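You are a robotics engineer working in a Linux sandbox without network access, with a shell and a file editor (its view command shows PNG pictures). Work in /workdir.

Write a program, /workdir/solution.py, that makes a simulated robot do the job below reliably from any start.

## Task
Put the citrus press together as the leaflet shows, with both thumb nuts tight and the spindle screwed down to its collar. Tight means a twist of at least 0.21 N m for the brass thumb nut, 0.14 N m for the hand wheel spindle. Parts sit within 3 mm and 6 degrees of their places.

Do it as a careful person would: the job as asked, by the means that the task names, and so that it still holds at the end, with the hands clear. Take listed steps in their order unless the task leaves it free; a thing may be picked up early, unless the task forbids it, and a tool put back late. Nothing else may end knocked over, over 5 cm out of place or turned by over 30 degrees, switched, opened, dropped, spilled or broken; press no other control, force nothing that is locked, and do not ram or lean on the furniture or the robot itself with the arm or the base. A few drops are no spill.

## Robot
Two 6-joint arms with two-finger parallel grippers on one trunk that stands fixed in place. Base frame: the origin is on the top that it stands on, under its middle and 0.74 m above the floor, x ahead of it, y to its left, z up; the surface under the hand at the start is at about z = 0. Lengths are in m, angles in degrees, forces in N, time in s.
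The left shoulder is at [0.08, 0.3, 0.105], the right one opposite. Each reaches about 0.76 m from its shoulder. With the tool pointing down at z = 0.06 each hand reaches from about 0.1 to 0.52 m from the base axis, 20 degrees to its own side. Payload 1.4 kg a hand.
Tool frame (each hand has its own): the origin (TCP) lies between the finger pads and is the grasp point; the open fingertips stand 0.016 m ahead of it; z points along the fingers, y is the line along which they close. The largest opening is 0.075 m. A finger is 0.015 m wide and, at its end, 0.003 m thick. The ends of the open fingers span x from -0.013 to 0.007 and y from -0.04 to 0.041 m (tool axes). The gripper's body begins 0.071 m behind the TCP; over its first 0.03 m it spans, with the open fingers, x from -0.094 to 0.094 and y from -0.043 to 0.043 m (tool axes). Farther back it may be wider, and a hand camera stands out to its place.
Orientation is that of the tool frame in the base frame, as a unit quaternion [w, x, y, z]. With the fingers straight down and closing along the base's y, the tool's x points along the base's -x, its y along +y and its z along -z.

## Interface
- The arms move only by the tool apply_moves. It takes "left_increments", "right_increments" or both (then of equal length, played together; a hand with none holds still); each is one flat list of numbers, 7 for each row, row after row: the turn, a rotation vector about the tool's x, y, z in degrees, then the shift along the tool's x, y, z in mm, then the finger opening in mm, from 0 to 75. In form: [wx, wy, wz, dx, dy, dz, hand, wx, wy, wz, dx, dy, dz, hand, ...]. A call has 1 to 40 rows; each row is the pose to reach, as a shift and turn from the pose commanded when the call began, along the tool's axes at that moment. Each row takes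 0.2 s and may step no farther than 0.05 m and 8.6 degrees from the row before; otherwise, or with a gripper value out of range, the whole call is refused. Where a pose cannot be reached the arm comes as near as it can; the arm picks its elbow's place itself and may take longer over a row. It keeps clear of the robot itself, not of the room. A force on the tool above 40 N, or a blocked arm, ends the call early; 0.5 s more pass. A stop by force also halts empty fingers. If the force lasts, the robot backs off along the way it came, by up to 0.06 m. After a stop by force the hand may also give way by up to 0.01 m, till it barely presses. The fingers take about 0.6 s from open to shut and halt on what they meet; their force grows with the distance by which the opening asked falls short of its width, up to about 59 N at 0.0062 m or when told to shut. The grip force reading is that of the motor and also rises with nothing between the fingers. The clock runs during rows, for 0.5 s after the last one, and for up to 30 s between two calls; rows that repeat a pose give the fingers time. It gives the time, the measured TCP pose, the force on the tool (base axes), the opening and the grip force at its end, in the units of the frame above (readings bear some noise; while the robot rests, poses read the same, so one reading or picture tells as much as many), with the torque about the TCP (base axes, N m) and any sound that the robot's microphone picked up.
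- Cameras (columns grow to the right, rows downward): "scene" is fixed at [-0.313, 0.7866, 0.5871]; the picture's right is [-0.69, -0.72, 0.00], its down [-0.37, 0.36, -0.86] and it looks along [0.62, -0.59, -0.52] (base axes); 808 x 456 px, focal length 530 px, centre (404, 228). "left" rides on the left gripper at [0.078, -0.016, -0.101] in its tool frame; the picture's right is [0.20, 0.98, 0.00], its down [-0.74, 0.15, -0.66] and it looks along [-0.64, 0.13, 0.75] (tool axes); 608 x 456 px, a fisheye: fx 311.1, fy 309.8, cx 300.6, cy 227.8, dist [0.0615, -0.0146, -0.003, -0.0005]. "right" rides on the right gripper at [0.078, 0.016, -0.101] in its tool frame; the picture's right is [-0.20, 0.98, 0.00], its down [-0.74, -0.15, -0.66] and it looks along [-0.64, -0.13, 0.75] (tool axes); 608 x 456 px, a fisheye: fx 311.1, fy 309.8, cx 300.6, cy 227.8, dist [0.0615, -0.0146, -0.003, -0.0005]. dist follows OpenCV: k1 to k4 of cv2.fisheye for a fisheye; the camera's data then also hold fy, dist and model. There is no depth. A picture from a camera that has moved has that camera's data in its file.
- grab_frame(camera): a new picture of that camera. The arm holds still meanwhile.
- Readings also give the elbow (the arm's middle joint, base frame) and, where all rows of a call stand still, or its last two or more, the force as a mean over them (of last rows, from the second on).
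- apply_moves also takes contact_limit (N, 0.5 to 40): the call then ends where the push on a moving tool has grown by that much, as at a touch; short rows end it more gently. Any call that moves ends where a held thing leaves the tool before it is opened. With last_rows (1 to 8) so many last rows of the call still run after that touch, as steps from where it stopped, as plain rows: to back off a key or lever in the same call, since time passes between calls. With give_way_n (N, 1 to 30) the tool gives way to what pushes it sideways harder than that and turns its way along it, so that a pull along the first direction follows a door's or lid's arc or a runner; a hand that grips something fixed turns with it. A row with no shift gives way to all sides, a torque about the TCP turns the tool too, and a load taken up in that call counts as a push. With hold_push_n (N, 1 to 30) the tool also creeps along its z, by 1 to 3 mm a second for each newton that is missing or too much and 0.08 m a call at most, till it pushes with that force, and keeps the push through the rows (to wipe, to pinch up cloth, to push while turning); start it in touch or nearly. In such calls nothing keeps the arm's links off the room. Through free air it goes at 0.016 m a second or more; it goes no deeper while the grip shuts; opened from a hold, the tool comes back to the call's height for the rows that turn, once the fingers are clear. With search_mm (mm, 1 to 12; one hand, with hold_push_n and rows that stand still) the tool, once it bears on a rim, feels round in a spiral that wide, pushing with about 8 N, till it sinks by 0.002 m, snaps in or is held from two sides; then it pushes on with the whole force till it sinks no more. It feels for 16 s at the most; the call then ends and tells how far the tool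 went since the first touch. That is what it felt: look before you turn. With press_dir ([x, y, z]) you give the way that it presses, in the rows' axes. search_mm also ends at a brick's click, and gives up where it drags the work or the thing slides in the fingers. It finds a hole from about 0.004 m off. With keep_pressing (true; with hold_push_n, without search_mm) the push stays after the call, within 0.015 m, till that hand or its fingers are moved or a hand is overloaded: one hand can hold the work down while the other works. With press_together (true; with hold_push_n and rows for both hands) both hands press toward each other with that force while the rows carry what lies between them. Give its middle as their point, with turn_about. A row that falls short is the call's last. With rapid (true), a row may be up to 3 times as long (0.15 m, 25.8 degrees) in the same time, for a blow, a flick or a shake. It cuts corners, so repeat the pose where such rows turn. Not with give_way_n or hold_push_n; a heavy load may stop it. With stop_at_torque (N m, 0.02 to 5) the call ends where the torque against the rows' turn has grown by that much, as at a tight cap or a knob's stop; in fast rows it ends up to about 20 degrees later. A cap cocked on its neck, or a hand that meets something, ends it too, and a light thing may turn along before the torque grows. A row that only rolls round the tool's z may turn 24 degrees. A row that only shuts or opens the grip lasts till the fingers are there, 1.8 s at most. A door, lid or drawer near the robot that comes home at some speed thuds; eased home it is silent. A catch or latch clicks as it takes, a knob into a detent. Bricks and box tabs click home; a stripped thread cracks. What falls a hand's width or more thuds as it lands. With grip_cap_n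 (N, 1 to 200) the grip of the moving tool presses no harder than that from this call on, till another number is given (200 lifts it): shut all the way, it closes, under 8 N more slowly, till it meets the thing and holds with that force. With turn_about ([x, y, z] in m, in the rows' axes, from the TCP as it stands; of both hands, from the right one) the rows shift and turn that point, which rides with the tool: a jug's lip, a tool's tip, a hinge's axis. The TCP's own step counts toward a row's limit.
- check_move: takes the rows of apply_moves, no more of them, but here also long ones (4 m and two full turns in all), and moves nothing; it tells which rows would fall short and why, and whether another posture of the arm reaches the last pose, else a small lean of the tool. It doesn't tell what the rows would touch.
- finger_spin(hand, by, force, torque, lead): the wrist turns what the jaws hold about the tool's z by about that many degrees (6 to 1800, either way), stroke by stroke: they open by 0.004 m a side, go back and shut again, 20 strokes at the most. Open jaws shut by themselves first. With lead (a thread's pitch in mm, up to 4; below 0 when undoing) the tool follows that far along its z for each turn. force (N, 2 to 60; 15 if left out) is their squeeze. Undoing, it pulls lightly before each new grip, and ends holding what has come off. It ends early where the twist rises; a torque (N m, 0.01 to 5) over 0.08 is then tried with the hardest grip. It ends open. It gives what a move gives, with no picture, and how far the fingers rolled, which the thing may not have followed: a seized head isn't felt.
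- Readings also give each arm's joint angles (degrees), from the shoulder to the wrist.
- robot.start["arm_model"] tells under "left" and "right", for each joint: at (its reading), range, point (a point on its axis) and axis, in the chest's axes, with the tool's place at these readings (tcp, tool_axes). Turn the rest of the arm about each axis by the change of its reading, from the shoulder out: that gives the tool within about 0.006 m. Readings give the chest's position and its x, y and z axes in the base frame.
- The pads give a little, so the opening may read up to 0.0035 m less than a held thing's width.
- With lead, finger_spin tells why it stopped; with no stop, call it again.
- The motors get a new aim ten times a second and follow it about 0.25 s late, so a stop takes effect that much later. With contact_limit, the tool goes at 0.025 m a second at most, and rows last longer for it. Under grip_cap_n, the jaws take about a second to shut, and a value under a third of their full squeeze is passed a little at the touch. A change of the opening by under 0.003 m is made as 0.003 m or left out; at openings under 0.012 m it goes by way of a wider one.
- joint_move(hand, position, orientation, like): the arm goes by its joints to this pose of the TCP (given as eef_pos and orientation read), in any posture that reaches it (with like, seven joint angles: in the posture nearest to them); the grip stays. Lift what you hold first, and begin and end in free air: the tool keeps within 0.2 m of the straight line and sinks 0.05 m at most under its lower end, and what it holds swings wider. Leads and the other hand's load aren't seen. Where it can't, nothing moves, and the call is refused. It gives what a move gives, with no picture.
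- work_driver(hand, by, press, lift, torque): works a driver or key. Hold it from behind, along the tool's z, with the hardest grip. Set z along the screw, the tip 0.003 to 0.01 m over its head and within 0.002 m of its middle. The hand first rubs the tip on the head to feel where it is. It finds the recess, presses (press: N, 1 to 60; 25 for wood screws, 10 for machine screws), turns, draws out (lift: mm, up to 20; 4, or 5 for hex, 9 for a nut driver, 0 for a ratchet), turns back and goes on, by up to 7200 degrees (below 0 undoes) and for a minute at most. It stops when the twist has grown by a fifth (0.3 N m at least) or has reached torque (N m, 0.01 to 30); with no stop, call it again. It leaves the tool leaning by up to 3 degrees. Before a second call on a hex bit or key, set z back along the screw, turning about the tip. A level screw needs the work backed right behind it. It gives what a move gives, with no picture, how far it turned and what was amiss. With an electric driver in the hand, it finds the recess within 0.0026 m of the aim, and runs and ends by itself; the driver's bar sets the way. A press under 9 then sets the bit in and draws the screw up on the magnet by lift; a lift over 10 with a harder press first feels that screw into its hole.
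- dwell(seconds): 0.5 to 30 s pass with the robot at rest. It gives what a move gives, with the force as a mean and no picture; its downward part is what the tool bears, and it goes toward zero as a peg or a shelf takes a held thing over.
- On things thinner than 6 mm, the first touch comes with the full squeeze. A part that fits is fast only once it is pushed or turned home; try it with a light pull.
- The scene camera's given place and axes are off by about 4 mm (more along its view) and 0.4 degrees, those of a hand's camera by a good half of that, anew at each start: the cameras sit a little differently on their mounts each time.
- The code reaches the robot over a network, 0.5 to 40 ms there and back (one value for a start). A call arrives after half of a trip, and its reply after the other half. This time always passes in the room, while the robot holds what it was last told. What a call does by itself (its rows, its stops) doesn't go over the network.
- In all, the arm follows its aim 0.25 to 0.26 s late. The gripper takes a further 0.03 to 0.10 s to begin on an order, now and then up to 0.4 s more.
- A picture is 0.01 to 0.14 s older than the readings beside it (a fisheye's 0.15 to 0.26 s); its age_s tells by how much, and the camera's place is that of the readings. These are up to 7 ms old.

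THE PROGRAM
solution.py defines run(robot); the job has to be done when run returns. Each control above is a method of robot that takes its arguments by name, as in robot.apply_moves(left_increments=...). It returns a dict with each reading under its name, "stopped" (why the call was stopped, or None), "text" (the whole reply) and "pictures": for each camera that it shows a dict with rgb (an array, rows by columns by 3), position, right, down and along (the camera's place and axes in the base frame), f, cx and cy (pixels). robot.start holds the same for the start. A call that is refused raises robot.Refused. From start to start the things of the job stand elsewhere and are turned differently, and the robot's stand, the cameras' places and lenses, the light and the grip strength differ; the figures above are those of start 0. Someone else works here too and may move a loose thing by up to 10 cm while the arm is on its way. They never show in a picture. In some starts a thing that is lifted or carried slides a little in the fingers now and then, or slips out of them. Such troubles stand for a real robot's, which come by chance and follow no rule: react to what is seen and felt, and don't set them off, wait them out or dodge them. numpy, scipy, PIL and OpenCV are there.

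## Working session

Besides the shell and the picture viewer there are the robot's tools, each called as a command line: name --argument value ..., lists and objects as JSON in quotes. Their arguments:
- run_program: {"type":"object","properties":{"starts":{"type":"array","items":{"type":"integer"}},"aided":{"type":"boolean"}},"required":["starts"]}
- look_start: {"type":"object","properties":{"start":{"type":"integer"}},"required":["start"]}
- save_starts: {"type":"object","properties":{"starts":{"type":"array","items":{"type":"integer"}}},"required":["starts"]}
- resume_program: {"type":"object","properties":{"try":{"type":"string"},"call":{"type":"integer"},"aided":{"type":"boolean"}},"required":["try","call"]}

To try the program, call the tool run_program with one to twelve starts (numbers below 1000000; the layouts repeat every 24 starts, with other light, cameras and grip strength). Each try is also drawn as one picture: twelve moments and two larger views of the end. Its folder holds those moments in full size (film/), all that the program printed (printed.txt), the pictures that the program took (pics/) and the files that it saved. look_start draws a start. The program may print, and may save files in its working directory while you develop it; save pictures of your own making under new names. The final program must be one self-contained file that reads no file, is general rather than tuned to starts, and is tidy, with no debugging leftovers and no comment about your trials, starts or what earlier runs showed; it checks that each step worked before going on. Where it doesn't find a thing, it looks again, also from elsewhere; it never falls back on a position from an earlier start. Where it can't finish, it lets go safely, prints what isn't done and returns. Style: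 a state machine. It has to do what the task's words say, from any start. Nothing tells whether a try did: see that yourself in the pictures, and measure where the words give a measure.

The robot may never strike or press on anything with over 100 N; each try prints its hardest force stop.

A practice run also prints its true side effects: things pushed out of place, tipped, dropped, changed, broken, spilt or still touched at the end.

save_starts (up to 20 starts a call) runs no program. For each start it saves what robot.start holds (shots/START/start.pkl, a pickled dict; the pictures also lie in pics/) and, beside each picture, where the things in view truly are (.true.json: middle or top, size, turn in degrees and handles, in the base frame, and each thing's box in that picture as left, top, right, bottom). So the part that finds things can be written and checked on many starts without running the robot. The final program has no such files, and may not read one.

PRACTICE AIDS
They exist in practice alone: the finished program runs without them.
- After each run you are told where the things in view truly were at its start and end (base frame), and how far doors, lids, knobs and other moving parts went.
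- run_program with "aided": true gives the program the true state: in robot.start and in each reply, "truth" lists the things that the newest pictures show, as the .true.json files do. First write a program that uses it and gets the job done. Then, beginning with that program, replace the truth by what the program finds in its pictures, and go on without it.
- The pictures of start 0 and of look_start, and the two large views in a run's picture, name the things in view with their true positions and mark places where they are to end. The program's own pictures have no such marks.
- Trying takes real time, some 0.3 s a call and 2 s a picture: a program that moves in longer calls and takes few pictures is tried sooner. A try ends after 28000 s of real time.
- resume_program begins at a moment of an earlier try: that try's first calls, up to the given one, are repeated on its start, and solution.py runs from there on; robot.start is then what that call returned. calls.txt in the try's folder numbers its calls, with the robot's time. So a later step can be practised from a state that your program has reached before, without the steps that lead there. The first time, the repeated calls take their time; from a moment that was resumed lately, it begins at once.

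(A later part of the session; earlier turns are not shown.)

```bash
cd /workdir; cat src/90_job.py
```

```text
# ---------------------------------------------------------------------------------------------
# The job
# ---------------------------------------------------------------------------------------------
GRIP_FORCE = 45
PAD_FRICTION = 1.0
ENTRY = 7.0  # a part is lined up this far above where it has to find its way in
SETBACKS = 8  # so many things may go wrong in one step


@dataclass(eq=False)
class Errand:
    """One arm taking one part from its place to its seat or, if a spot is given, to that spot."""
    thing: Thing
    arm: Arm
    hold: Hold
    start: Place = None
    spot: Place = None
    turned: np.ndarray = None  # the turn about its own z with which the part is taken or set down
    span: float = 0.0  # how far the hand can swing it clockwise from there
    width: float = 0.0  # the opening with which it is held
    clear: float = 0.0  # the height to which it has to be lifted straight to be free
    watched: bool = False  # the other hand's camera looks on
    attempts: int = 0


class Job:
    """Each state is a method that returns the next state, or None at the end."""

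    def __init__(self, robot):
        self.scene = Scene(robot.start)
        self.planner = Planner(self.scene)
        self.rig = Rig(robot, self.scene, self.planner)
        self.lookout = Lookout(self.scene, self.planner, self.rig)
        self.steps, self.errand, self.shunned, self.setbacks = list(STEPS), None, [], 0

    def run(self, state):
        while state:
            try:
                state = self.enter(state)
            except Setback as setback:
                print(f'{state.__name__}: {setback}')
                self.setbacks += 1
                state = self.recover if self.setbacks < SETBACKS else self.give_up if state != self.give_up else None

    def enter(self, state):
        return state()

    # --- getting to know the table ---

    def get_up(self):
        for arm in self.scene.arms:
            self.rig.rise(arm)
        return self.find_base

    def find_base(self):
        scene, lookout = self.scene, self.lookout
        for _ in range(4):
            known = len(lookout.views)
            lookout.sweep(scene.arms, 4)
            if scene.base.pose is not None:
                scene.calibrate(lookout.views[known:])
            elif not scene.detect_base(lookout.views):
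                continue
            if scene.detect_wall(Overhead(scene, lookout.views)):
                self.planner.floor = SLEEVE_TOPS
                lookout.study_base(scene.arms[::-1], 3)
                return self.find_parts
        raise Setback('the base or the leaflet is not to be seen')

    def find_parts(self):
        scene, lookout = self.scene, self.lookout
        for _ in range(4):
            lookout.sweep(scene.arms, 3)
            lookout.recognise()
            if not lookout.missing():
                break
        self.planner.floor = CRUISE
        return self.choose

    def search(self):
        """Look for the part that is needed next, from new places each time."""
        scene, lookout = self.scene, self.lookout
        arms = sorted(scene.arms, key=lambda arm: length(arm.tool()[:3, 3] - lookout.near))
        for attempt in range(6):
            lookout.sweep([arms[attempt % 2]], 3)
            lookout.recognise()
            if not lookout.missing() or attempt and self.candidates():
                return self.choose
        raise Setback(f'the {self.steps[0].kind.name} is not to be found')

    def candidates(self):
        """The parts that could be used for the next step."""
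        return [thing for thing in self.scene.known() if thing.kind is self.steps[0].kind and not thing.fitted]

    def lose(self, thing):
        print(f'The {thing.name} is not where it was.')
        self.lookout.begin(thing.world()[:3, 3])
        thing.pose = thing.holder = self.errand = None
        return self.search

    # --- taking a part ---

    def seat(self):
        step = self.steps[0]
        return Place(self.scene.base.world() @ step.seat, step.narrows[0] + ENTRY - step.seat[Z, 3], step.twist > 0)

    def goal(self):
        return self.errand.spot or self.seat()

    def place_of(self, thing):
        """Where a thing is; one that is in the press comes out the way it went in."""
        world, seat = thing.world(), self.seat()
        return Place(world, max(seat.rise - (world - seat.world)[Z, 3], 10) if thing.holder else LIFT)

    def choose(self):
        """Plan the next errand."""
        self.errand = None
        if not self.steps:
            return self.finish
        planner, seat, things = self.planner, self.seat(), self.candidates()
        things = [thing for thing in things if thing.holder] or things
        if not things:
            self.lookout.begin(seat.world[:3, 3])
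            return self.search
        if seat.threaded and things[0].holder:
            self.errand = Errand(things[0], None, None)
            return self.take_up
        plans = [(planner.transfer(thing, self.place_of(thing), seat, self.shunned), thing, None) for thing in things]
        worth = max((plan[0] for plan, *_ in plans if plan), default=0)
        if worth < 22:
            for thing in things:
                stopover = planner.stopover(thing, self.place_of(thing), seat)
                plan = stopover and planner.transfer(thing, self.place_of(thing), stopover[1], self.shunned)
                if plan:
                    plans.append(((stopover[0] - 4, *plan[1:]), thing, stopover[1]))
        plans = [plan for plan in plans if plan[0]]
        if not plans:
            raise Setback(f'no way is found to take the {things[0].name} to its place')
        (_, arm, hold), thing, spot = max(plans, key=lambda plan: plan[0][0])
        self.errand = Errand(thing, arm, hold, self.place_of(thing), spot)
        return self.reach

    def approach(self, hold, tools, ease, rise):
        """Take the hand to above the easiest of the tool poses. Returns its index."""
        errand, rig = self.errand, self.rig
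        arm, thing = errand.arm, errand.thing
        access = self.planner.access(arm, thing, hold, tools, ease, rise)
        if not access:
            raise Setback(f'the hand has no room for the {thing.name}')
        index, lane = access
        way = lane + [shift(z=rise) @ tools[index]]
        rig.park(self.scene.other(arm))
        rig.travel(arm, arm.solve(way[0]), None if arm.load else gape(hold.width))
        rig.glide(arm, way[1:])
        errand.turned = thing.kind.turns()[index]
        return index

    def observe(self, arm, thing, spread, frame=None):
        """Take a picture to find a thing that may have shifted, and measure the rest. Returns as `refit`."""
        scene, view = self.scene, self.rig.look(arm)
        found = scene.refit(view, thing, spread, frame)
        scene.measure(view, [other for other in scene.known() if other is not thing])
        return found

    def reach(self):
        """Put the open fingers round the part, and see that it is still there."""
        errand, rig = self.errand, self.rig
        arm, thing, rise = errand.arm, errand.thing, errand.start.rise
        (tools,), (ease,) = self.planner.options(arm, thing, thing.world(), rise, [errand.hold])
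        self.approach(errand.hold, tools, ease, rise)
        turnable = bool(thing.kind.period) or thing.world()[Z, Z] < 0.99
        for height in (rise, 0):
            if self.observe(arm, thing, [0, 0, 6 * turnable, 8, 8, 0]) is False:
                rig.glide(arm, [shift(z=rise - height) @ arm.tool()])
                return self.lose(thing)
            tool = thing.world() @ errand.turned @ errand.hold.tool
            if height:
                rig.settle(arm, shift(z=rise) @ tool, [(0, 0, 0)], 2.5)
                rig.glide(arm, [tool])
        rig.settle(arm, tool, [(0, 0, 10)], 1.2)
        return self.grasp

    def grasp(self):
        errand, rig, scene = self.errand, self.rig, self.scene
        arm, thing, hold = errand.arm, errand.thing, errand.hold
        rig.shut(arm, GRIP_FORCE)
        dbg('  gripped', thing.name, round(arm.opening, 1), 'of', hold.width, arm.squeeze)
        if not max(hold.width - 5, 1) < arm.opening < hold.width + 3:
            raise Setback(f'the fingers have not closed on the {thing.name} as they should')
        tool, world = arm.tool(), thing.world()
        aside = carry(inverse(tool) @ world @ errand.turned, [hold.tool[:3, 3]])[0, Y]
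        scene.put(thing, tool @ shift(y=-aside) @ inverse(tool) @ world, arm, [1.5, 2, 1.5, 1, 0.4, 1], tool @ shift(z=9))
        arm.load, errand.width, errand.clear = thing, arm.opening, world[Z, 3] + errand.start.rise
        rig.glide(arm, [shift(z=rise) @ tool for rise in (errand.start.rise / 3, errand.start.rise)], 8)
        self.see_load()
        return self.deliver

    def holding(self):
        """Whether the part is still in the hand; if so, it is measured there."""
        errand = self.errand
        arm, thing = errand.arm, errand.thing
        if arm.opening < max(errand.width - 8, 1):
            return False
        return self.observe(arm, thing, [1.5, 9, 1.5, 4, 0.4, 4], arm.tool() @ shift(z=9)) is not False

    def see_load(self):
        if not self.holding():
            raise Setback(f'the {self.errand.thing.name} is not in the hand')

    # --- setting it down ---

    def present_hold(self):
        return Hold(inverse(self.errand.thing.pose), self.errand.hold.width, 0)

    def tool_for(self, height):
        """The tool pose that has the part so high above its goal."""
        errand = self.errand
        return shift(z=height) @ self.goal().world @ errand.turned @ inverse(errand.thing.pose)

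    def height(self):
        """How far the part is above its goal."""
        return (self.errand.thing.world() - self.goal().world)[Z, 3]

    def key_points(self):
        """The points of the part, in its own axes, that must be in line."""
        return [(POST, 0, 0), (-POST, 0, 0)] if self.errand.thing.kind.period else [(0, 0, 0)]

    def deliver(self):
        errand, goal, hold = self.errand, self.goal(), self.present_hold()
        errand.clear = 0
        (tools,), (ease,) = self.planner.placings(errand.arm, errand.thing, goal, [hold])
        index = self.approach(hold, tools, ease, goal.rise)
        errand.clear = goal.world[Z, 3] + goal.rise
        if goal.threaded:
            errand.span = self.planner.swings(errand.arm, errand.thing, goal.world, goal.rise, [hold])[1][0, index]
        return self.line_up

    def watch(self, points):
        """Have the free hand's camera look at some points, across the line of sight of the working one's."""
        arm, subjects = self.errand.arm, [self.errand.thing, self.scene.base]
        watcher = self.scene.other(arm)
        sight = np.mean(points, 0) - (arm.tool() @ arm.mount)[:3, 3]
        for distances in ((130, 230), (230, 400)):
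            q = self.planner.viewpoint(watcher, points, distances, [sight], (5, 55), subjects)
            if q is not None and self.lookout.go(watcher, q):
                return True
        return False

    def line_up(self):
        """Bring the part right over its way in, as seen by both hands' cameras."""
        errand, rig, scene = self.errand, self.rig, self.scene
        arm, thing = errand.arm, errand.thing
        rise, play = self.goal().rise, 5 if errand.spot else self.steps[0].play
        if play < 2.5 and not errand.watched:
            errand.watched = self.watch(np.vstack([carry(thing.world(), self.key_points()) + [0, 0, z] for z in (-12, 0, 12)]))
        tolerance = max(0.7, 0.35 * play)
        for rounds in range(3):
            self.see_load()
            if errand.watched:
                self.observe(scene.other(arm), thing, [0.5, 3, 0.5, 2, 0.3, 2], arm.tool() @ shift(z=9))
            points = carry(thing.pose, self.key_points())
            miss = length((carry(arm.tool(), points) - carry(self.tool_for(rise), points)) * [1, 1, 0.3]).max()
            dbg('  miss', round(miss, 2), 'sd', np.sqrt(np.diag(scene.doubt(thing, (0, 0, 0), scene.base))).round(2))
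            rig.settle(arm, self.tool_for(rise), points, tolerance)
            if miss < tolerance + 0.8 + 0.5 * rounds:
                break
        return self.lower

    def sink(self, height):
        """Lower the part to a height above its goal, jiggling it under a light push if it catches."""
        errand, rig = self.errand, self.rig
        arm, thing = errand.arm, errand.thing
        for radius in (0, 1.2, 2.2, 3.2):
            if radius:
                share = np.linspace(0, 1, 21)[1:]
                around, size = 5 * np.pi * share, radius * np.minimum(1, 3 * np.minimum(share, 1 - share))
                centre = shift(*thing.world()[:3, 3])
                swing = turn(Z, 0.6 * size * np.sin(around * 0.6) * bool(thing.kind.period))
                sway = shift(size * np.cos(around), size * np.sin(around)) @ centre @ swing @ inverse(centre)
                rig.glide(arm, sway @ self.tool_for(self.height()), 3, push=2 + radius / 2)
            if not radius or self.height() > height + 2:
                rig.glide(arm, [self.tool_for(height)], 3 if self.height() - height < 30 else 8, push=1)
            dbg('  sink', height, 'radius', radius, '->', round(self.height(), 2), (thing.world() - self.goal().world)[:2, 3])
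            if self.height() < height + 2:
                return
        raise Setback(f'the {thing.name} does not go down')

    def lower(self):
        """Lower the part through each of its narrows, and then onto its seat or its thread."""
        errand, step = self.errand, self.steps[0]
        if not errand.spot:
            for narrow in step.narrows:
                if narrow - step.seat[Z, 3] > 9:
                    self.sink(narrow - step.seat[Z, 3] - 5)
            if step.twist:
                return self.start_thread
        if errand.spot or step.play > 2.5:  # it is not centred by its seat
            if self.height() > 12:
                self.rig.glide(errand.arm, [self.tool_for(5)], 6, push=0)
            self.see_load()
            self.rig.settle(errand.arm, self.tool_for(min(self.height(), 6)), carry(errand.thing.pose, [(0, 0, 0)]), 1)
        self.sink(0)
        return self.release

    def release(self):
        errand, rig, scene = self.errand, self.rig, self.scene
        arm, thing, goal = errand.arm, errand.thing, self.goal()
        world = shift(z=self.height() * goal.threaded) @ goal.world @ errand.turned
        rig.open(arm, gape(errand.hold.width))
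        arm.load = None
        if errand.spot:
            scene.put(thing, world, None, [0.02, 0.02, 2, 2, 2, 0.5])
        else:
            scene.put(thing, world, scene.base, [0.7, 0.7, 0.2 * bool(thing.kind.period), 0.7, 0.7, 0.7])
            scene.loosen(scene.base, [0, 0, 0.05, 0.15, 0.15, 0])
        self.withdraw(arm, thing)
        return self.choose if errand.spot else self.check

    def withdraw(self, arm, thing):
        """Take the open hand straight up off a part, and on to where it has room."""
        tool = arm.tool()
        top = carry(thing.world(), [thing.kind.shape.middle])[0, Z] + thing.kind.shape.middle[Z]
        for rise in np.arange(max(18, top + 22 - tool[Z, 3]), 0, -6):
            lifted = shift(z=rise) @ tool
            lane = self.planner.lane(arm, lifted, arm.opening) if arm.leeway(arm.solve(lifted)) > 0 else None
            if lane is not None:
                self.rig.glide(arm, [lifted] + lane, 12)
                return
        self.rig.glide(arm, [tool @ shift(z=-40)], 10)

    # --- threads ---

    def swing(self, start, end, lift=0.0, pace=8.0, **manner):
        """Swing the hand round the thread, between two angles clockwise of where its strokes begin."""
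        errand, pitch = self.errand, self.steps[0].pitch
        shares = easing(int(np.ceil(abs(end - start) / pace)))
        heights = self.height() - pitch * shares * max(end - start, 0) / 360
        heights = np.maximum(heights, 0) + lift * np.minimum(1, 5 * np.minimum(shares, 1 - shares))
        poses = shift(z=heights) @ self.seat().world @ errand.turned @ turn(Z, -start - shares * (end - start))
        return self.rig.lead(errand.arm, poses @ (inverse(errand.thing.pose) if errand.arm.load else errand.hold.tool), **manner)

    def start_thread(self):
        """Push the part onto its thread and give it a first turn."""
        errand = self.errand
        for _ in range(4):
            height = self.height()
            self.rig.glide(errand.arm, [self.tool_for(height - 1)], 3, push=3)
            dbg('  push', round(self.height(), 2))
            if self.height() > height - 1.5:
                break
        cut = self.swing(0, errand.span, pace=5, push=3)
        if cut:
            raise Setback(f'the {errand.thing.name} does not turn ({cut})')
        dbg('  started', errand.span, round(self.height(), 2))
        return self.release

    def take_up(self):
        """Put the hand that can swing farthest round a part that sits on its thread."""
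        errand, seat = self.errand, self.seat()
        plan = self.planner.best_swing(errand.thing, seat, self.shunned)
        if not plan:
            raise Setback(f'no hand can turn the {errand.thing.name}')
        errand.arm, errand.hold, tools, spans = plan
        rise = self.height() + 20
        index = self.approach(errand.hold, tools, spans - spans.max() + 20, min(rise, seat.rise))
        errand.span = spans[index]
        dbg('  swing', errand.arm.name, 'tilt %.0f' % angle_between(errand.hold.tool[:3, 2], -np.eye(3)[2]), errand.span)
        self.see_thread()
        tool = shift(z=self.height()) @ self.seat().world @ errand.turned @ errand.hold.tool
        self.rig.glide(errand.arm, [tool], 6)
        return self.screw

    def see_thread(self):
        errand = self.errand
        if self.observe(errand.arm, errand.thing, [1, 1, 0, 1, 1, 6]) is False:
            raise Setback(f'the {errand.thing.name} is not on its thread')

    def stroke(self, force, span, push=0.0):
        """Shut the fingers, swing clockwise, open them and swing back."""
        errand, step = self.errand, self.steps[0]
        arm, thing = errand.arm, errand.thing
        cut = self.swing(0, span, push=push, grip=0, grip_cap_n=force)
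        L = self.rig.robot.last
        dbg('  stroke %.1f' % self.height(), 'open %.1f' % arm.opening, arm.squeeze, L[arm.name + '_ft_torque'][2], cut or '')
        if cut or abs(arm.opening - errand.hold.width) > 6:
            raise Setback(f'the fingers have lost the {thing.name}')
        thing.pose = shift(z=-min(step.pitch * span / 360, max(self.height(), 0))) @ thing.pose
        cut = self.swing(span, 0, lift=3, grip=gape(errand.hold.width + SWING_ROOM))
        if cut:
            raise Setback(f'the {arm.name} arm was stopped ({cut})')

    def screw(self):
        """Run the part down, with a grip so light that the pads slip on it once it is tight."""
        errand, step = self.errand, self.steps[0]
        force = 2000 * step.twist / PAD_FRICTION / errand.hold.width
        advance, stalls, push = step.pitch * errand.span / 360, 0, 2
        while stalls < 3:
            height = self.height()
            count = int(np.ceil((max(height, 0) + 0.3) / advance))
            for _ in range(min(count, 5)):
                self.stroke(max(force, 15 * bool(push)) if count > 5 else force, errand.span, push)
            self.see_thread()
            dbg('  height %.2f' % self.height(), 'of', height - min(count, 5) * advance, tr(errand.thing.name))
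            if count <= 5 and self.height() < 1:
                return self.tighten
            push = 0 if height - self.height() > 0.5 * min(count, 5) * advance else 4
            stalls = stalls + 1 if push else 0
        raise Setback(f'the {errand.thing.name} does not go down its thread')

    def tighten(self):
        errand = self.errand
        errand.thing.fitted = True
        self.withdraw(errand.arm, errand.thing)
        return self.check

    # --- checking and putting right ---

    def check(self):
        """See that the part sits as it should; if it does not, the step is done again."""
        errand, scene, step = self.errand, self.scene, self.steps[0]
        thing, spread = errand.thing, [6, 6, 1 * bool(step.kind.period), 4, 4, 6]
        found = [self.observe(arm, thing, spread) for arm in (scene.arms if errand.watched else [errand.arm])]
        if not any(found):
            points = carry(thing.world(), load_balls(thing, shift())[::3, :3])
            q = self.planner.viewpoint(errand.arm, points, (150, 300), elevations=(15, 70), subjects=[thing])
            if q is None or not self.lookout.go(errand.arm, q) or not self.observe(errand.arm, thing, spread):
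                thing.dropped, thing.fitted = True, False
                return self.lose(thing)
        off = carry(inverse(step.seat) @ thing.pose, [step.kind.shape.middle])[0] - step.kind.shape.middle
        tilt = angle_between(thing.pose[:3, Z], np.eye(3)[Z])
        dbg('  sits', off, 'tilt %.1f' % tilt, found, tr(thing.name, 0.03))
        if step.twist and not thing.fitted:
            return self.choose
        thing.fitted = length(off) < 2.7 and tilt < 5
        if not thing.fitted:
            raise Setback(f'the {thing.name} sits {length(off):.1f} mm and {tilt:.0f} degrees off')
        self.steps.pop(0)
        self.shunned, self.setbacks = [], 0
        return self.choose

    def recover(self):
        """After a setback: get the hand free, and see what has become of the part."""
        errand, rig = self.errand, self.rig
        if not self.scene.wall_found:
            return self.find_base
        if not errand or not errand.arm:
            return self.choose
        arm, thing = errand.arm, errand.thing
        if arm.load:
            if not self.holding():
                arm.load, thing.dropped = None, True
                self.scene.put(thing, thing.world(), None, np.zeros(6))
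                rig.open(arm, gape(errand.hold.width))
                self.withdraw(arm, thing)
                return self.lose(thing)
            errand.attempts += 1
            rig.glide(arm, [shift(z=max(errand.clear - thing.world()[Z, 3], 0)) @ arm.tool()], 8)
            errand.watched = False
            return self.deliver if errand.attempts < 3 else self.set_aside
        self.shunned.append((arm, errand.hold))
        self.errand = None
        rig.open(arm, max(arm.opening, gape(errand.hold.width)))
        if length(arm.tool()[:3, 3] - thing.world()[:3, 3]) < thing.kind.shape.size + 60:
            self.withdraw(arm, thing)
        return self.choose

    def set_aside(self):
        """Pick a spot on the table for a part that the hand cannot fit as it holds it."""
        errand, hold = self.errand, self.present_hold()
        self.shunned.append((errand.arm, errand.hold))
        for spot in self.planner.spots(errand.thing):
            if self.planner.placings(errand.arm, errand.thing, spot, [hold])[1].max() > 20:
                errand.spot, errand.attempts = spot, 0
                return self.deliver
        raise Setback(f'there is no spot to set the {errand.thing.name} down')

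    def finish(self):
        for arm in self.scene.arms:
            self.rig.park(arm)
        print('The press is put together.')

    def give_up(self):
        """Say what is not done, set down what is in the hand, and draw the arms in."""
        print('Not done:', ', '.join(step.kind.name for step in self.steps))
        if self.errand and self.errand.arm and self.errand.arm.load:
            state = self.set_aside
            while state != self.choose:
                state = state()
        for arm in self.scene.arms:
            self.rig.park(arm)


def run(robot):
    job = Job(robot)
    job.run(job.get_up)
```

```bash
cd /workdir; cat src/30_arm.py src/40_vision.py
```

```text
# ---------------------------------------------------------------------------------------------
# The arms: kinematics, calibration and bulk
# ---------------------------------------------------------------------------------------------
UPPER_ARM, FOREARM, FOREARM_RISE, WRIST_LINK = 264.0, 245.0, 60.0, 74.0
WRIST_TO_TOOL = turn(Y, 90) @ shift(44, 0, 166.3)
JOINT_AXES = (Z, Y, Y, Y, Z, X)
STIFFNESS = np.radians([80, 80, 80, 10, 10, 10])  # N m per degree
FRICTION = np.array([0.3, 0.6, 0.45, 0.65, 0.45, 0.35])  # degrees by which a moving joint trails
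LINK_MASSES = ((1, 1.4, (0, 0, 132)), (2, 0.9, (147, 0, 91)), (3, 0.45, (74, 0, 50)), (4, 0.4, (0, 0, 0)),
               (5, 0.55, (70, 0, -8)))  # link, kg, centre

# What is calibrated for each arm, with its expected value and spread: each joint's zero, its sag
# per N m, its backlash, its passing error, and the twists of the arm's foot and of the camera.
ZERO, SAG, BACKLASH, PASSING, FOOT, MOUNT = (slice(i, i + 6) for i in range(0, 36, 6))
CALIBRATION, CALIBRATION_SPREAD = np.array([
    [(0, 0, 0, 0, 0, 0), (0.6, 0.7, 0.7, 2.8, 2.3, 2.8)],
    [(0.08, 0.05, 0.03, 0.24, 0.10, 0.03), (0.04, 0.02, 0.02, 0.08, 0.05, 0.03)],
    [(0.09, 0.06, 0, 0.05, 0.17, 0.07), (0.04, 0.04, 0.01, 0.08, 0.04, 0.04)],
    [(0, 0, 0, 0, 0, 0), (0.08, 0.06, 0.06, 0.12, 0.12, 0.12)],
    [(0, -1, 0, 0, 0, -1.5), (0.3, 0.45, 0.2, 10, 5, 2.5)],
    [(0, 0, 0, 0, 0, 0), (0.25, 0.25, 0.25, 2, 2, 2)]]).transpose(1, 0, 2).reshape(2, -1)

OPEN = 75.0
FINGER_BALLS = np.array([(4.5, 1, 13.5, 2.5), (-5.5, 1, 13.5, 2.5), (1, 1, 4, 5), (-8, 1, 4, 5), (0, 4, -10, 7),
                         (-12, 4, -10, 7), (-23, 4, -12, 6), (-2, 9, -28, 10), (-20, 9, -28, 10), (-37, 8, -30, 9),
                         (-5, 12, -48, 13), (-28, 12, -48, 13), (-52, 12, -50, 13), (-76, 12, -58, 13),
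                         (-5, 12, -66, 13)], float)
FINGER_SHAPE = Shape(
    Block([(x, y, 17) for x in (8.5, -9) for y in (-1, 4.5)] + [(x, y, -15) for x in (8.5, -40) for y in (-1, 8.5)]),
    Block([(x, y, -15) for x in (8.5, -40) for y in (-1, 8.5)]
          + [(x, y, z) for x in (8.5, -80) for y in (-1, 25.5) for z in (-55, -74)]))
PALM_SHAPE = Shape(box((-94, 9), (-48, 48), (-100, -63)))
LINK_BALLS = {3: [(74, 0, 65, 37), (39, 0, 45, 30), (0, 0, 0, 40)],
              2: [(x, 0, 60, 38) for x in (200, 160, 120, 80)] + [(30, 0, 40, 55), (0, 0, 0, 55)],
              1: [(0, 0, z, 42) for z in (200, 150, 100, 50)]}


def link_poses(root, q):
    """Poses of the six links and of the tool, for joint angles q (... x 6)."""
    offsets = (shift(), shift(20), shift(z=UPPER_ARM) @ turn(Y, -90), shift(FOREARM, 0, FOREARM_RISE),
               shift(WRIST_LINK), shift())
    poses = [root]
    for joint, (offset, axis) in enumerate(zip(offsets, JOINT_AXES)):
        poses.append(poses[-1] @ offset @ turn(axis, q[..., joint]))
    return poses[1:] + [poses[-1] @ WRIST_TO_TOOL]


def joint_angles(root, tool):
    """The joint angles that give a tool pose (or each of an array); NaN where out of reach."""
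    wrist = inverse(root) @ tool @ inverse(WRIST_TO_TOOL)
    swing = heading(wrist[..., :3, 3])
    wrist = turn(Z, -swing) @ wrist
    pitch = np.arctan2(-wrist[..., 2, 0], wrist[..., 0, 0])
    out = wrist[..., 0, 3] - 20 - WRIST_LINK * np.cos(pitch)
    up = wrist[..., 2, 3] + WRIST_LINK * np.sin(pitch)
    forearm = np.hypot(FOREARM, FOREARM_RISE)
    bend = (out ** 2 + up ** 2 - UPPER_ARM ** 2 - forearm ** 2) / (2 * UPPER_ARM * forearm)
    bend = np.arccos(np.where(np.abs(bend) <= 1, bend, np.nan))
    shoulder = np.arctan2(out, up) - np.arctan2(forearm * np.sin(bend), UPPER_ARM + forearm * np.cos(bend))
    elbow = bend + np.arctan2(FOREARM_RISE, FOREARM)
    return np.degrees(np.stack([np.radians(swing), shoulder, elbow, pitch - shoulder - elbow + np.pi / 2,
                                np.arcsin(np.clip(wrist[..., 1, 0], -1, 1)),
                                np.arctan2(-wrist[..., 1, 2], wrist[..., 1, 1])], -1))


def joint_twists(links):
    """The twist in the base frame (6 x 6) that one degree of each joint gives."""
    return np.array([adjoint(link)[:, axis] for link, axis in zip(links, JOINT_AXES)]).T


def weight_torques(links):
    """The torque (N m) with which the arm's own weight loads each joint."""
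    torques = np.zeros(links[0].shape[:-2] + (6,))
    for link, mass, centre in LINK_MASSES:
        centre = carry(links[link], [centre])[..., 0, :]
        for joint in range(1, link + 1):
            moment = np.cross(centre - links[joint][..., :3, 3], [0, 0, -0.00981 * mass])
            torques[..., joint] += (moment * links[joint][..., :3, JOINT_AXES[joint]]).sum(-1)
    return torques


def camera_pose(picture):
    axes = np.array([picture['right'], picture['down'], picture['along']]).T
    return pose_of(Rotation.from_matrix(axes).as_matrix(), 1000 * np.asarray(picture['position']))


class Lens:
    """A hand camera's fisheye."""

    def __init__(self, picture):
        self.focal = np.array([picture['f'], picture['fy']])
        self.centre = np.array([picture['cx'], picture['cy']])
        self.distortion = np.r_[picture['dist'][::-1], 1]
        self.size = np.array(picture['rgb'].shape[1::-1])

    def pixels(self, points):
        """Where points, given in the camera's axes, show in the picture."""
        across = np.hypot(points[..., 0], points[..., 1]) + 1e-9
        angle = np.arctan2(across, points[..., 2])
        radius = angle * np.polyval(self.distortion, np.minimum(angle ** 2, 1.8))
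        return points[..., :2] * (radius / across)[..., None] * self.focal + self.centre

    def covers(self, pixels):
        return ((pixels > 4) & (pixels < self.size - 5)).all(-1) & (length(pixels - self.centre) < 0.57 * self.size[0])


class Arm:
    """One arm: its readings, what it was told, and its true pose by the calibration so far.

    Joint angles named q are true ones; `read` and `aim` are as the robot reckons them.
    """

    def __init__(self, name, start, slot):
        self.name, self.side = name, 1 if name == 'left' else -1
        self.slot = slice(slot, slot + len(CALIBRATION))
        self.calibration = CALIBRATION.copy()
        chest = pose_of(np.array(start['chest axes']).T, 1000 * np.array(start['chest position']))
        self.foot = chest @ shift(60, 300 * self.side, -105)
        self.drawn_root = self.foot @ shift(z=105)
        self.limits = np.array([(-135, 135), (-80, 110), (20, 172), (-88, 88), (-84, 84), (-118, 118)], float)
        self.take(start)
        self.aim, self.grip, self.load = self.read.copy(), OPEN, None
        self.leads = np.array([-FRICTION, FRICTION])  # how far ahead to aim a joint that goes down, or up
        self.lens = Lens(start['pictures'][name])
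        self.drawn_mount = inverse(self.drawn_tool(self.read)) @ camera_pose(start['pictures'][name])
        camera = self.drawn_mount[:3, 3]
        self.hand_balls = np.array([(x, y, -82, 23) for x in (-14, -44, -74) for y in (-24, 24)]
                                   + [(-44, 0, z, 33) for z in (-115, -145, -175)]
                                   + [(x, camera[1] * x / 78, -120 + x / 7, 13) for x in (0, 25, 50)]
                                   + [(*(camera + [6, 0, -7]), 21)])

    def take(self, reply):
        """Take over the readings; the joint angles are refined by the finer reading of the TCP."""
        angles = reply[self.name + '_joint angles']
        read = np.array([-self.side * angles[0], angles[1], angles[3], angles[4], self.side * (angles[5] - 90),
                         -self.side * angles[6]])
        links = link_poses(self.drawn_root, read)
        slopes = (adjoint(shift(*-links[-1][:3, 3])) @ joint_twists(links))[3:]
        missing = 1000 * np.array(reply[self.name + '_eef_pos']) - links[-1][:3, 3]
        self.read = read + slopes.T @ np.linalg.solve(slopes @ slopes.T + np.eye(3), missing)
        self.opening = 1000 * reply[self.name + '_opening']
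        self.squeeze = reply[self.name + '_gripper_force']

    def drawn_tool(self, read):
        return link_poses(self.drawn_root, read)[-1]

    def error_terms(self, read, lag):
        """What each joint's zero, sag, backlash and passing error add to its reading."""
        torque = weight_torques(link_poses(self.drawn_root, read)) - STIFFNESS * lag
        return np.stack([np.ones_like(torque), torque, np.tanh(torque / 0.1), np.ones_like(torque)], -2)

    def joint_error(self, read, lag=0.0):
        return (self.error_terms(read, lag) * self.calibration[:FOOT.start].reshape(4, 6)).sum(-2)

    def reading_for(self, q):
        return q - self.joint_error(q - self.calibration[ZERO])

    @property
    def q(self):
        return self.read + self.joint_error(self.read, self.aim - self.read)

    @property
    def root(self):
        return self.foot @ twisted(self.calibration[FOOT]) @ shift(z=105)

    @property
    def mount(self):
        return self.drawn_mount @ twisted(self.calibration[MOUNT])

    def tool(self, q=None):
        return link_poses(self.root, self.q if q is None else q)[-1]

    def solve(self, tool):
        return joint_angles(self.root, tool)

    def yielding(self, q):
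        """By how many degrees the joints must be aimed ahead for the tool to push down with 1 N."""
        links = link_poses(self.root, q)
        return -np.degrees((adjoint(shift(*-links[-1][:3, 3])) @ joint_twists(links))[3 + Z]) / 1000 / STIFFNESS

    def leeway(self, q):
        """How many degrees the nearest joint is from its limit."""
        read = q - self.calibration[ZERO]
        room = np.minimum(np.minimum(read, q + 2) - self.limits[:, 0], self.limits[:, 1] - np.maximum(read, q - 2))
        out = 20 + UPPER_ARM * np.sin(np.radians(q[..., 1])) + FOREARM * np.sin(np.radians(q[..., 1] + q[..., 2]))
        out += WRIST_LINK * np.sin(np.radians(q[..., 1:4].sum(-1))) - FOREARM_RISE * np.cos(np.radians(q[..., 1] + q[..., 2]))
        return np.nan_to_num(np.minimum(room.min(-1), (out - 50) / 4), nan=-90)

    def balls(self, q, opening, load=()):
        """Centres (n x k x 3) and radii of balls that fill a load, the hand and the arm, in this order."""
        links = link_poses(self.root, np.atleast_2d(q))
        finger = FINGER_BALLS + [0, opening / 2, 0, 0]
        sets = [(links[-1], np.vstack([np.reshape(load, (-1, 4)), finger, finger * [1, -1, 1, 1], self.hand_balls]))]
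        sets += [(links[link], np.array(balls, float)) for link, balls in LINK_BALLS.items()]
        return (np.concatenate([carry(pose, balls[:, :3]) for pose, balls in sets], 1),
                np.concatenate([balls[:, 3] for _, balls in sets]))


def hand_shapes(tool, opening):
    """The palm and the fingers as (shape, pose) pairs."""
    return [(PALM_SHAPE, tool), (FINGER_SHAPE, tool @ shift(y=opening / 2)),
            (FINGER_SHAPE, tool @ shift(y=-opening / 2) @ np.diag([1.0, -1, 1, 1]))]


# ---------------------------------------------------------------------------------------------
# Pictures
# ---------------------------------------------------------------------------------------------
# Each colour as a range of brightness, redness and blueness (logarithms, against the table's).
COLOURS = {
    'green': ((-1.4, 0.3), (-1.2, -0.13), (-0.32, 0.08)),
    'yellow': ((-0.5, 0.9), (0.06, 0.32), (-4, -0.55)),
    'brass': ((-1.0, 0.9), (0.1, 0.38), (-4, -0.4)),
    'orange': ((-1.0, 0.9), (0.36, 1.5), (-4, -0.18)),
    'beech': ((-0.6, 1.0), (0.1, 0.34), (-0.45, -0.09)),
    'black': ((-4, -0.5), (-0.1, 0.22), (-0.2, 0.15)),
    'steel': ((-1.2, 1.5), (-0.1, 0.14), (-0.14, 0.2)),
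}


def sample(image, pixels):
    pixels = pixels.astype(np.float32)
    return cv2.remap(image, pixels[..., 0], pixels[..., 1], cv2.INTER_LINEAR)


class View:
    """A hand camera's picture, with the state of both arms; or, without one, a view that is being planned."""

    def __init__(self, arm, other, rgb=None, q=None):
        self.arm, self.lens, self.opening, self.rgb = arm, arm.lens, arm.opening, rgb
        self.read, self.lag = (arm.read, arm.aim - arm.read) if q is None else (arm.reading_for(q), 0.0)
        self.other_hand = hand_shapes(other.tool(), other.opening)
        centres, radii = other.balls(other.q, other.opening)
        own_centres, _ = arm.balls(arm.q if q is None else q, arm.opening)
        bulk, links = slice(2 * len(FINGER_BALLS), None), slice(-sum(map(len, LINK_BALLS.values())), None)
        self.arm_balls = np.vstack([centres[0, bulk], own_centres[0, links]]), np.r_[radii[bulk], radii[links]]

    def camera(self):
        return self.arm.tool(self.read + self.arm.joint_error(self.read, self.lag)) @ self.arm.mount

    def screened(self, points):
        """Whether the robot itself is in the way of points given in the base frame."""
        camera = self.camera()
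        eye, hidden = camera[:3, 3], behind_balls(camera[:3, 3], points, *self.arm_balls)
        for shape, pose in hand_shapes(camera @ inverse(self.arm.mount), self.opening) + self.other_hand:
            hidden |= shape.hides(carry(inverse(pose), [eye])[0], carry(inverse(pose), points))
        return hidden

    @lru_cache(5)
    def slopes(self):
        """The colour gradients along the columns and the rows, and the square of their noise."""
        image = cv2.GaussianBlur(np.sqrt(self.rgb.astype(np.float32) * 255), (0, 0), 0.8)
        across, down = cv2.Sobel(image, -1, 1, 0) / 8, cv2.Sobel(image, -1, 0, 1) / 8
        return across, down, 3 * np.median((across[::4, ::4] ** 2 + down[::4, ::4] ** 2).sum(-1)) + 2

    @lru_cache(12)
    def grain(self, blur):
        """For each pixel the cosine and sine of twice the edge normal's angle, scaled by its clarity."""
        if blur:
            return cv2.GaussianBlur(self.grain(0), (0, 0), blur)
        across, down, noise = self.slopes()
        uu, vv, uv = (np.einsum('ijk,ijk->ij', a, b) for a, b in ((across, across), (down, down), (across, down)))
        return np.dstack([uu - vv, 2 * uv]) / (uu + vv + 3 * np.float32(noise))[..., None]

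    def colours(self, table):
        """For each pixel a bit for each of the COLOURS that it has, given some pixels of the table."""
        red, green, blue = cv2.split(np.log(cv2.GaussianBlur(self.rgb.astype(np.float32), (0, 0), 1) + 4))
        tones = np.dstack([green, red - green, blue - green])
        tones -= np.median(tones[table[:, 1].astype(int), table[:, 0].astype(int)], 0)
        return sum(cv2.inRange(tones, *np.array(ranges).T) & 1 << bit for bit, ranges in enumerate(COLOURS.values()))


def behind_balls(eye, points, centres, radii):
    ray, centres = points - eye, centres - eye
    nearest = np.clip(unit(ray) @ centres.T, 0, length(ray)[:, None])
    return (length(centres) ** 2 - 2 * nearest * (unit(ray) @ centres.T) + nearest ** 2 < radii ** 2).any(1)


def sight_worth(lens, camera, points):
    """How much a camera, or each of an array, can tell of points on the table: the nearer and steeper the more."""
    ray = camera[..., None, :3, 3] - points
    steepness = unit(ray)[..., Z]
    shown = lens.covers(lens.pixels(carry(inverse(camera), points))) & (steepness > 0.55)
    return shown * (steepness * 300 / np.maximum(length(ray), 300)) ** 2


class Outline:
    """Edge points of a thing in a picture, and how they move with a twist of the thing."""

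    def __init__(self, view, relative, points, directions):
        self.view = view
        self.pixels = view.lens.pixels(carry(relative, points))
        moves = np.stack([view.lens.pixels(carry(relative, points + 0.01 * axis)) - self.pixels for axis in np.eye(3)], -1) * 100
        self.slopes = np.concatenate([np.radians(np.cross(points[:, None], moves)), moves], -1)
        tangents = unit(np.einsum('nij,nj->ni', moves, directions))
        self.normals = np.c_[-tangents[:, 1], tangents[:, 0]]
        self.normal_slopes = np.einsum('ni,nij->nj', self.normals, self.slopes)

    def doubt(self, covariance):
        """By how many pixels the points may be off, given the covariance of the twist."""
        return np.sqrt(np.einsum('nij,jk,nik->n', self.slopes, covariance, self.slopes).mean())

    def search(self, covariance):
        """The likely twist that best lays the outline on the picture's edges, by an annealed random search."""
        some = RANDOM.permutation(len(self.pixels))[:150]
        root = np.linalg.cholesky(covariance + 1e-9 * np.eye(6))
        moves, (nx, ny) = self.slopes[some] @ root, self.normals[some].T
        doubled = np.c_[nx * nx - ny * ny, 2 * nx * ny]
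        doubt, scale, best = self.doubt(covariance), 1.3, np.zeros((1, 6))
        count = int(np.clip(100 * doubt, 300, 2000))
        while doubt * scale > 0.7:
            trials = np.vstack([best, best[RANDOM.integers(len(best), size=count)] + scale * RANDOM.normal(size=(count, 6))])
            blur = 3 if doubt * scale > 8 else 1.5 if doubt * scale > 3 else 0.5
            grain = sample(self.view.grain(blur), self.pixels[some] + np.moveaxis(moves @ trials.T, 2, 0))
            score = (grain * doubled).sum(2).mean(1) - 0.002 * (trials ** 2).sum(1)
            best = trials[np.argsort(-score)[:count // 40]]
            scale *= 0.55
        return root @ best[0]

    def find_edges(self, reach):
        """Look along each normal for edges that run the right way: their offsets and their clarity."""
        across, down, noise = self.view.slopes()
        offsets = np.arange(-reach, reach + 0.1, 0.5)
        pixels = self.pixels[:, None] + offsets[:, None] * self.normals[:, None]
        across, down = sample(across, pixels), sample(down, pixels)
        nx, ny = self.normals.T[:, :, None, None]
        normal, askew = length(across * nx + down * ny), length(down * nx - across * ny)[:, 1:-1]
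        before, here, after = normal[:, :-2], normal[:, 1:-1], normal[:, 2:]
        peak = (here > before) & (here >= after)
        self.offsets = offsets[1:-1] + peak * 0.25 * (before - after) / np.minimum(before - 2 * here + after, -1e-6)
        self.clarity = peak * here ** 2 / (here ** 2 + 3 * askew ** 2 + 2 * noise)

    def match(self, twist, spread):
        """Match the points softly to the edges near them: the information on the twist and its pull."""
        likelihood = self.clarity * np.exp(-0.5 * ((self.offsets - (self.normal_slopes @ twist)[:, None]) / spread) ** 2)
        total = likelihood.sum(1)
        weight = total / (total + 0.15) * np.minimum(self.clarity.max(1) + 0.1, 1) / max(spread, 0.7) ** 2
        offset = (likelihood * self.offsets).sum(1) / (total + 1e-12)
        self.agreement = likelihood.max(1)
        return self.normal_slopes.T * weight @ self.normal_slopes, self.normal_slopes.T @ (weight * offset)


class Overhead:
    """The evidence of several views, laid on a grid over the table at a number of heights."""

    CELL, COARSE, LEVEL, LEVELS = 3.0, 4, 6.0, 11

    def __init__(self, scene, views, low=(-220, -760), high=(900, 780)):
        self.low = np.array(low, float)
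        columns, rows = np.ceil((np.array(high) - low) / self.CELL / self.COARSE).astype(int)
        self.size = (columns * self.COARSE, rows * self.COARSE)
        xy = np.stack(np.meshgrid(np.arange(columns), np.arange(rows)), -1)
        xy = self.low + self.CELL * (xy * self.COARSE + (self.COARSE - 1) / 2)
        self.views, self.layers = [], []
        self.grain = np.zeros((self.LEVELS, *self.size[::-1]), np.complex64)
        self.weight = np.full(self.size[::-1], 1e-3, np.float32)
        for view in views:
            camera = view.camera()
            points = np.stack([np.dstack([xy, np.full((rows, columns), z * self.LEVEL)]) for z in range(self.LEVELS)])
            pixels = view.lens.pixels(carry(inverse(camera), points)).astype(np.float32)
            worth = sight_worth(view.lens, camera, points[2])
            shown = view.lens.covers(pixels[0]) & view.lens.covers(pixels[-1]) & (worth > 0)
            shown[shown] = ~scene.hidden(view, points[2][shown], scene.tall_things()) & ~view.screened(points[-2][shown])
            if not shown.any():
                continue
            weight = self.fine(shown * worth)
            place = pixels[2, ..., 0] + 1j * pixels[2, ..., 1]
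            spin = np.exp(2j * np.angle(np.gradient(place, axis=1) + 1j * np.gradient(place, axis=0)))
            spin = weight * (self.fine(spin.real) + 1j * self.fine(spin.imag))
            for level in range(self.LEVELS):
                self.grain[level] += spin * sample(view.grain(1.5), self.fine(pixels[level])).view(np.complex64)[..., 0].conj()
            self.weight += weight
            self.views.append(view)
            self.layers.append((view.colours(pixels[0][shown]), pixels, weight.astype(np.float16)))
        self.grain /= self.weight + 0.05

    def fine(self, coarse):
        return cv2.resize(coarse.astype(np.float32), self.size)

    def colour(self, name, height):
        level = int(np.clip(round(height / self.LEVEL), 0, self.LEVELS - 1))
        bit = list(COLOURS).index(name)
        share = sum(weight * sample(np.float32(colours >> bit & 1), self.fine(pixels[level]))
                    for colours, pixels, weight in self.layers)
        return share / (self.weight + 0.05)

    def straightest(self, frame):
        """Turn a frame by up to 16 degrees, so that its x axis runs along the long edges before and behind it."""
        rows, columns = np.nonzero(np.abs(self.grain[0]) > 0.05)
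        xy, grain = self.low + self.CELL * np.c_[columns, rows] - frame[:2, 3], self.grain[0, rows, columns]
        frames, scores = frame @ turn(Z, np.arange(-16, 16.1, 0.5)), []
        for trial in frames:
            along_it = -(grain * np.exp(-2j * np.radians(heading(trial[:3, X])))).real
            lines, edges = np.histogram(xy @ trial[:2, Y], np.arange(-900, 300, 4), weights=along_it)
            lines = np.convolve(lines, [1, 2, 1], 'same')
            scores.append(lines[edges[1:] < -300].max() + lines[edges[1:] > 100].max())
        return frames[np.argmax(scores)]

    def candidates(self, kind, rest, free, count=4):
        """Poses at which the kind may lie in that way, with their scores, the best first."""
        patch = carry(rest, [kind.patch])[0]
        rest = shift(-patch[0], -patch[1]) @ rest
        points, directions = kind.shape.outline(carry(inverse(rest), [(0, 0, 1000)])[0], max(3, kind.shape.size / 12))
        points, directions = carry(rest, points), directions @ rest[:3, :3].T
        keep = np.flatnonzero((points[:, 2] < self.LEVELS * self.LEVEL - 3) & (np.abs(directions[:, 2]) < 0.9))
        keep = RANDOM.permutation(keep)[:140]
        levels = np.round(points[keep, 2] / self.LEVEL).astype(int).clip(0)
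        places, normals = points[keep, :2] @ [1, 1j], -np.exp(-2j * np.radians(heading(directions[keep])))
        share = cv2.blur(self.colour(kind.colour, patch[2]), (7, 7))
        if kind.colour == 'steel':  # the table is as grey as steel, but has no edges
            share = (cv2.blur(share, (13, 13)) - 0.35) * (cv2.blur(np.abs(self.grain[3]), (25, 25)) > 0.025)
        rows, columns = np.nonzero(share > 0.2)
        xy = self.low + self.CELL * np.c_[columns, rows]
        keep = free(xy)
        rows, columns, xy = rows[keep], columns[keep], xy[keep]
        period = kind.period if rest[2, 2] ** 2 > 0.99 else 360
        yaws = np.arange(0, max(period, 1), np.clip(350 / kind.shape.size, 2, 8))
        scores = np.zeros((len(yaws), len(xy)), np.float32)
        margin = int(np.abs(places).max() / self.CELL) + 2
        grain = np.pad(self.grain, ((0, 0), (margin, margin), (margin, margin)))
        cells = (rows + margin) * grain.shape[2] + columns + margin
        for score, spin in zip(scores, np.exp(1j * np.radians(yaws))):
            moved = np.round(places * spin / self.CELL)
            for offset, normal in zip((levels * grain.shape[1] + moved.imag) * grain.shape[2] + moved.real, normals / spin ** 2):
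                score += (grain.take(cells + int(offset)) * np.complex64(normal)).real
        best = scores.max(0) / len(places) * np.minimum(share[rows, columns] / 0.5, 1)
        found = []
        while len(found) < count and len(xy) and best.max() > 0.05:
            cell = best.argmax()
            found.append((best[cell], shift(*xy[cell]) @ turn(Z, yaws[scores[:, cell].argmax()]) @ rest))
            best[length(xy - xy[cell]) < max(15, kind.shape.size / 4)] = 0
        return found
```

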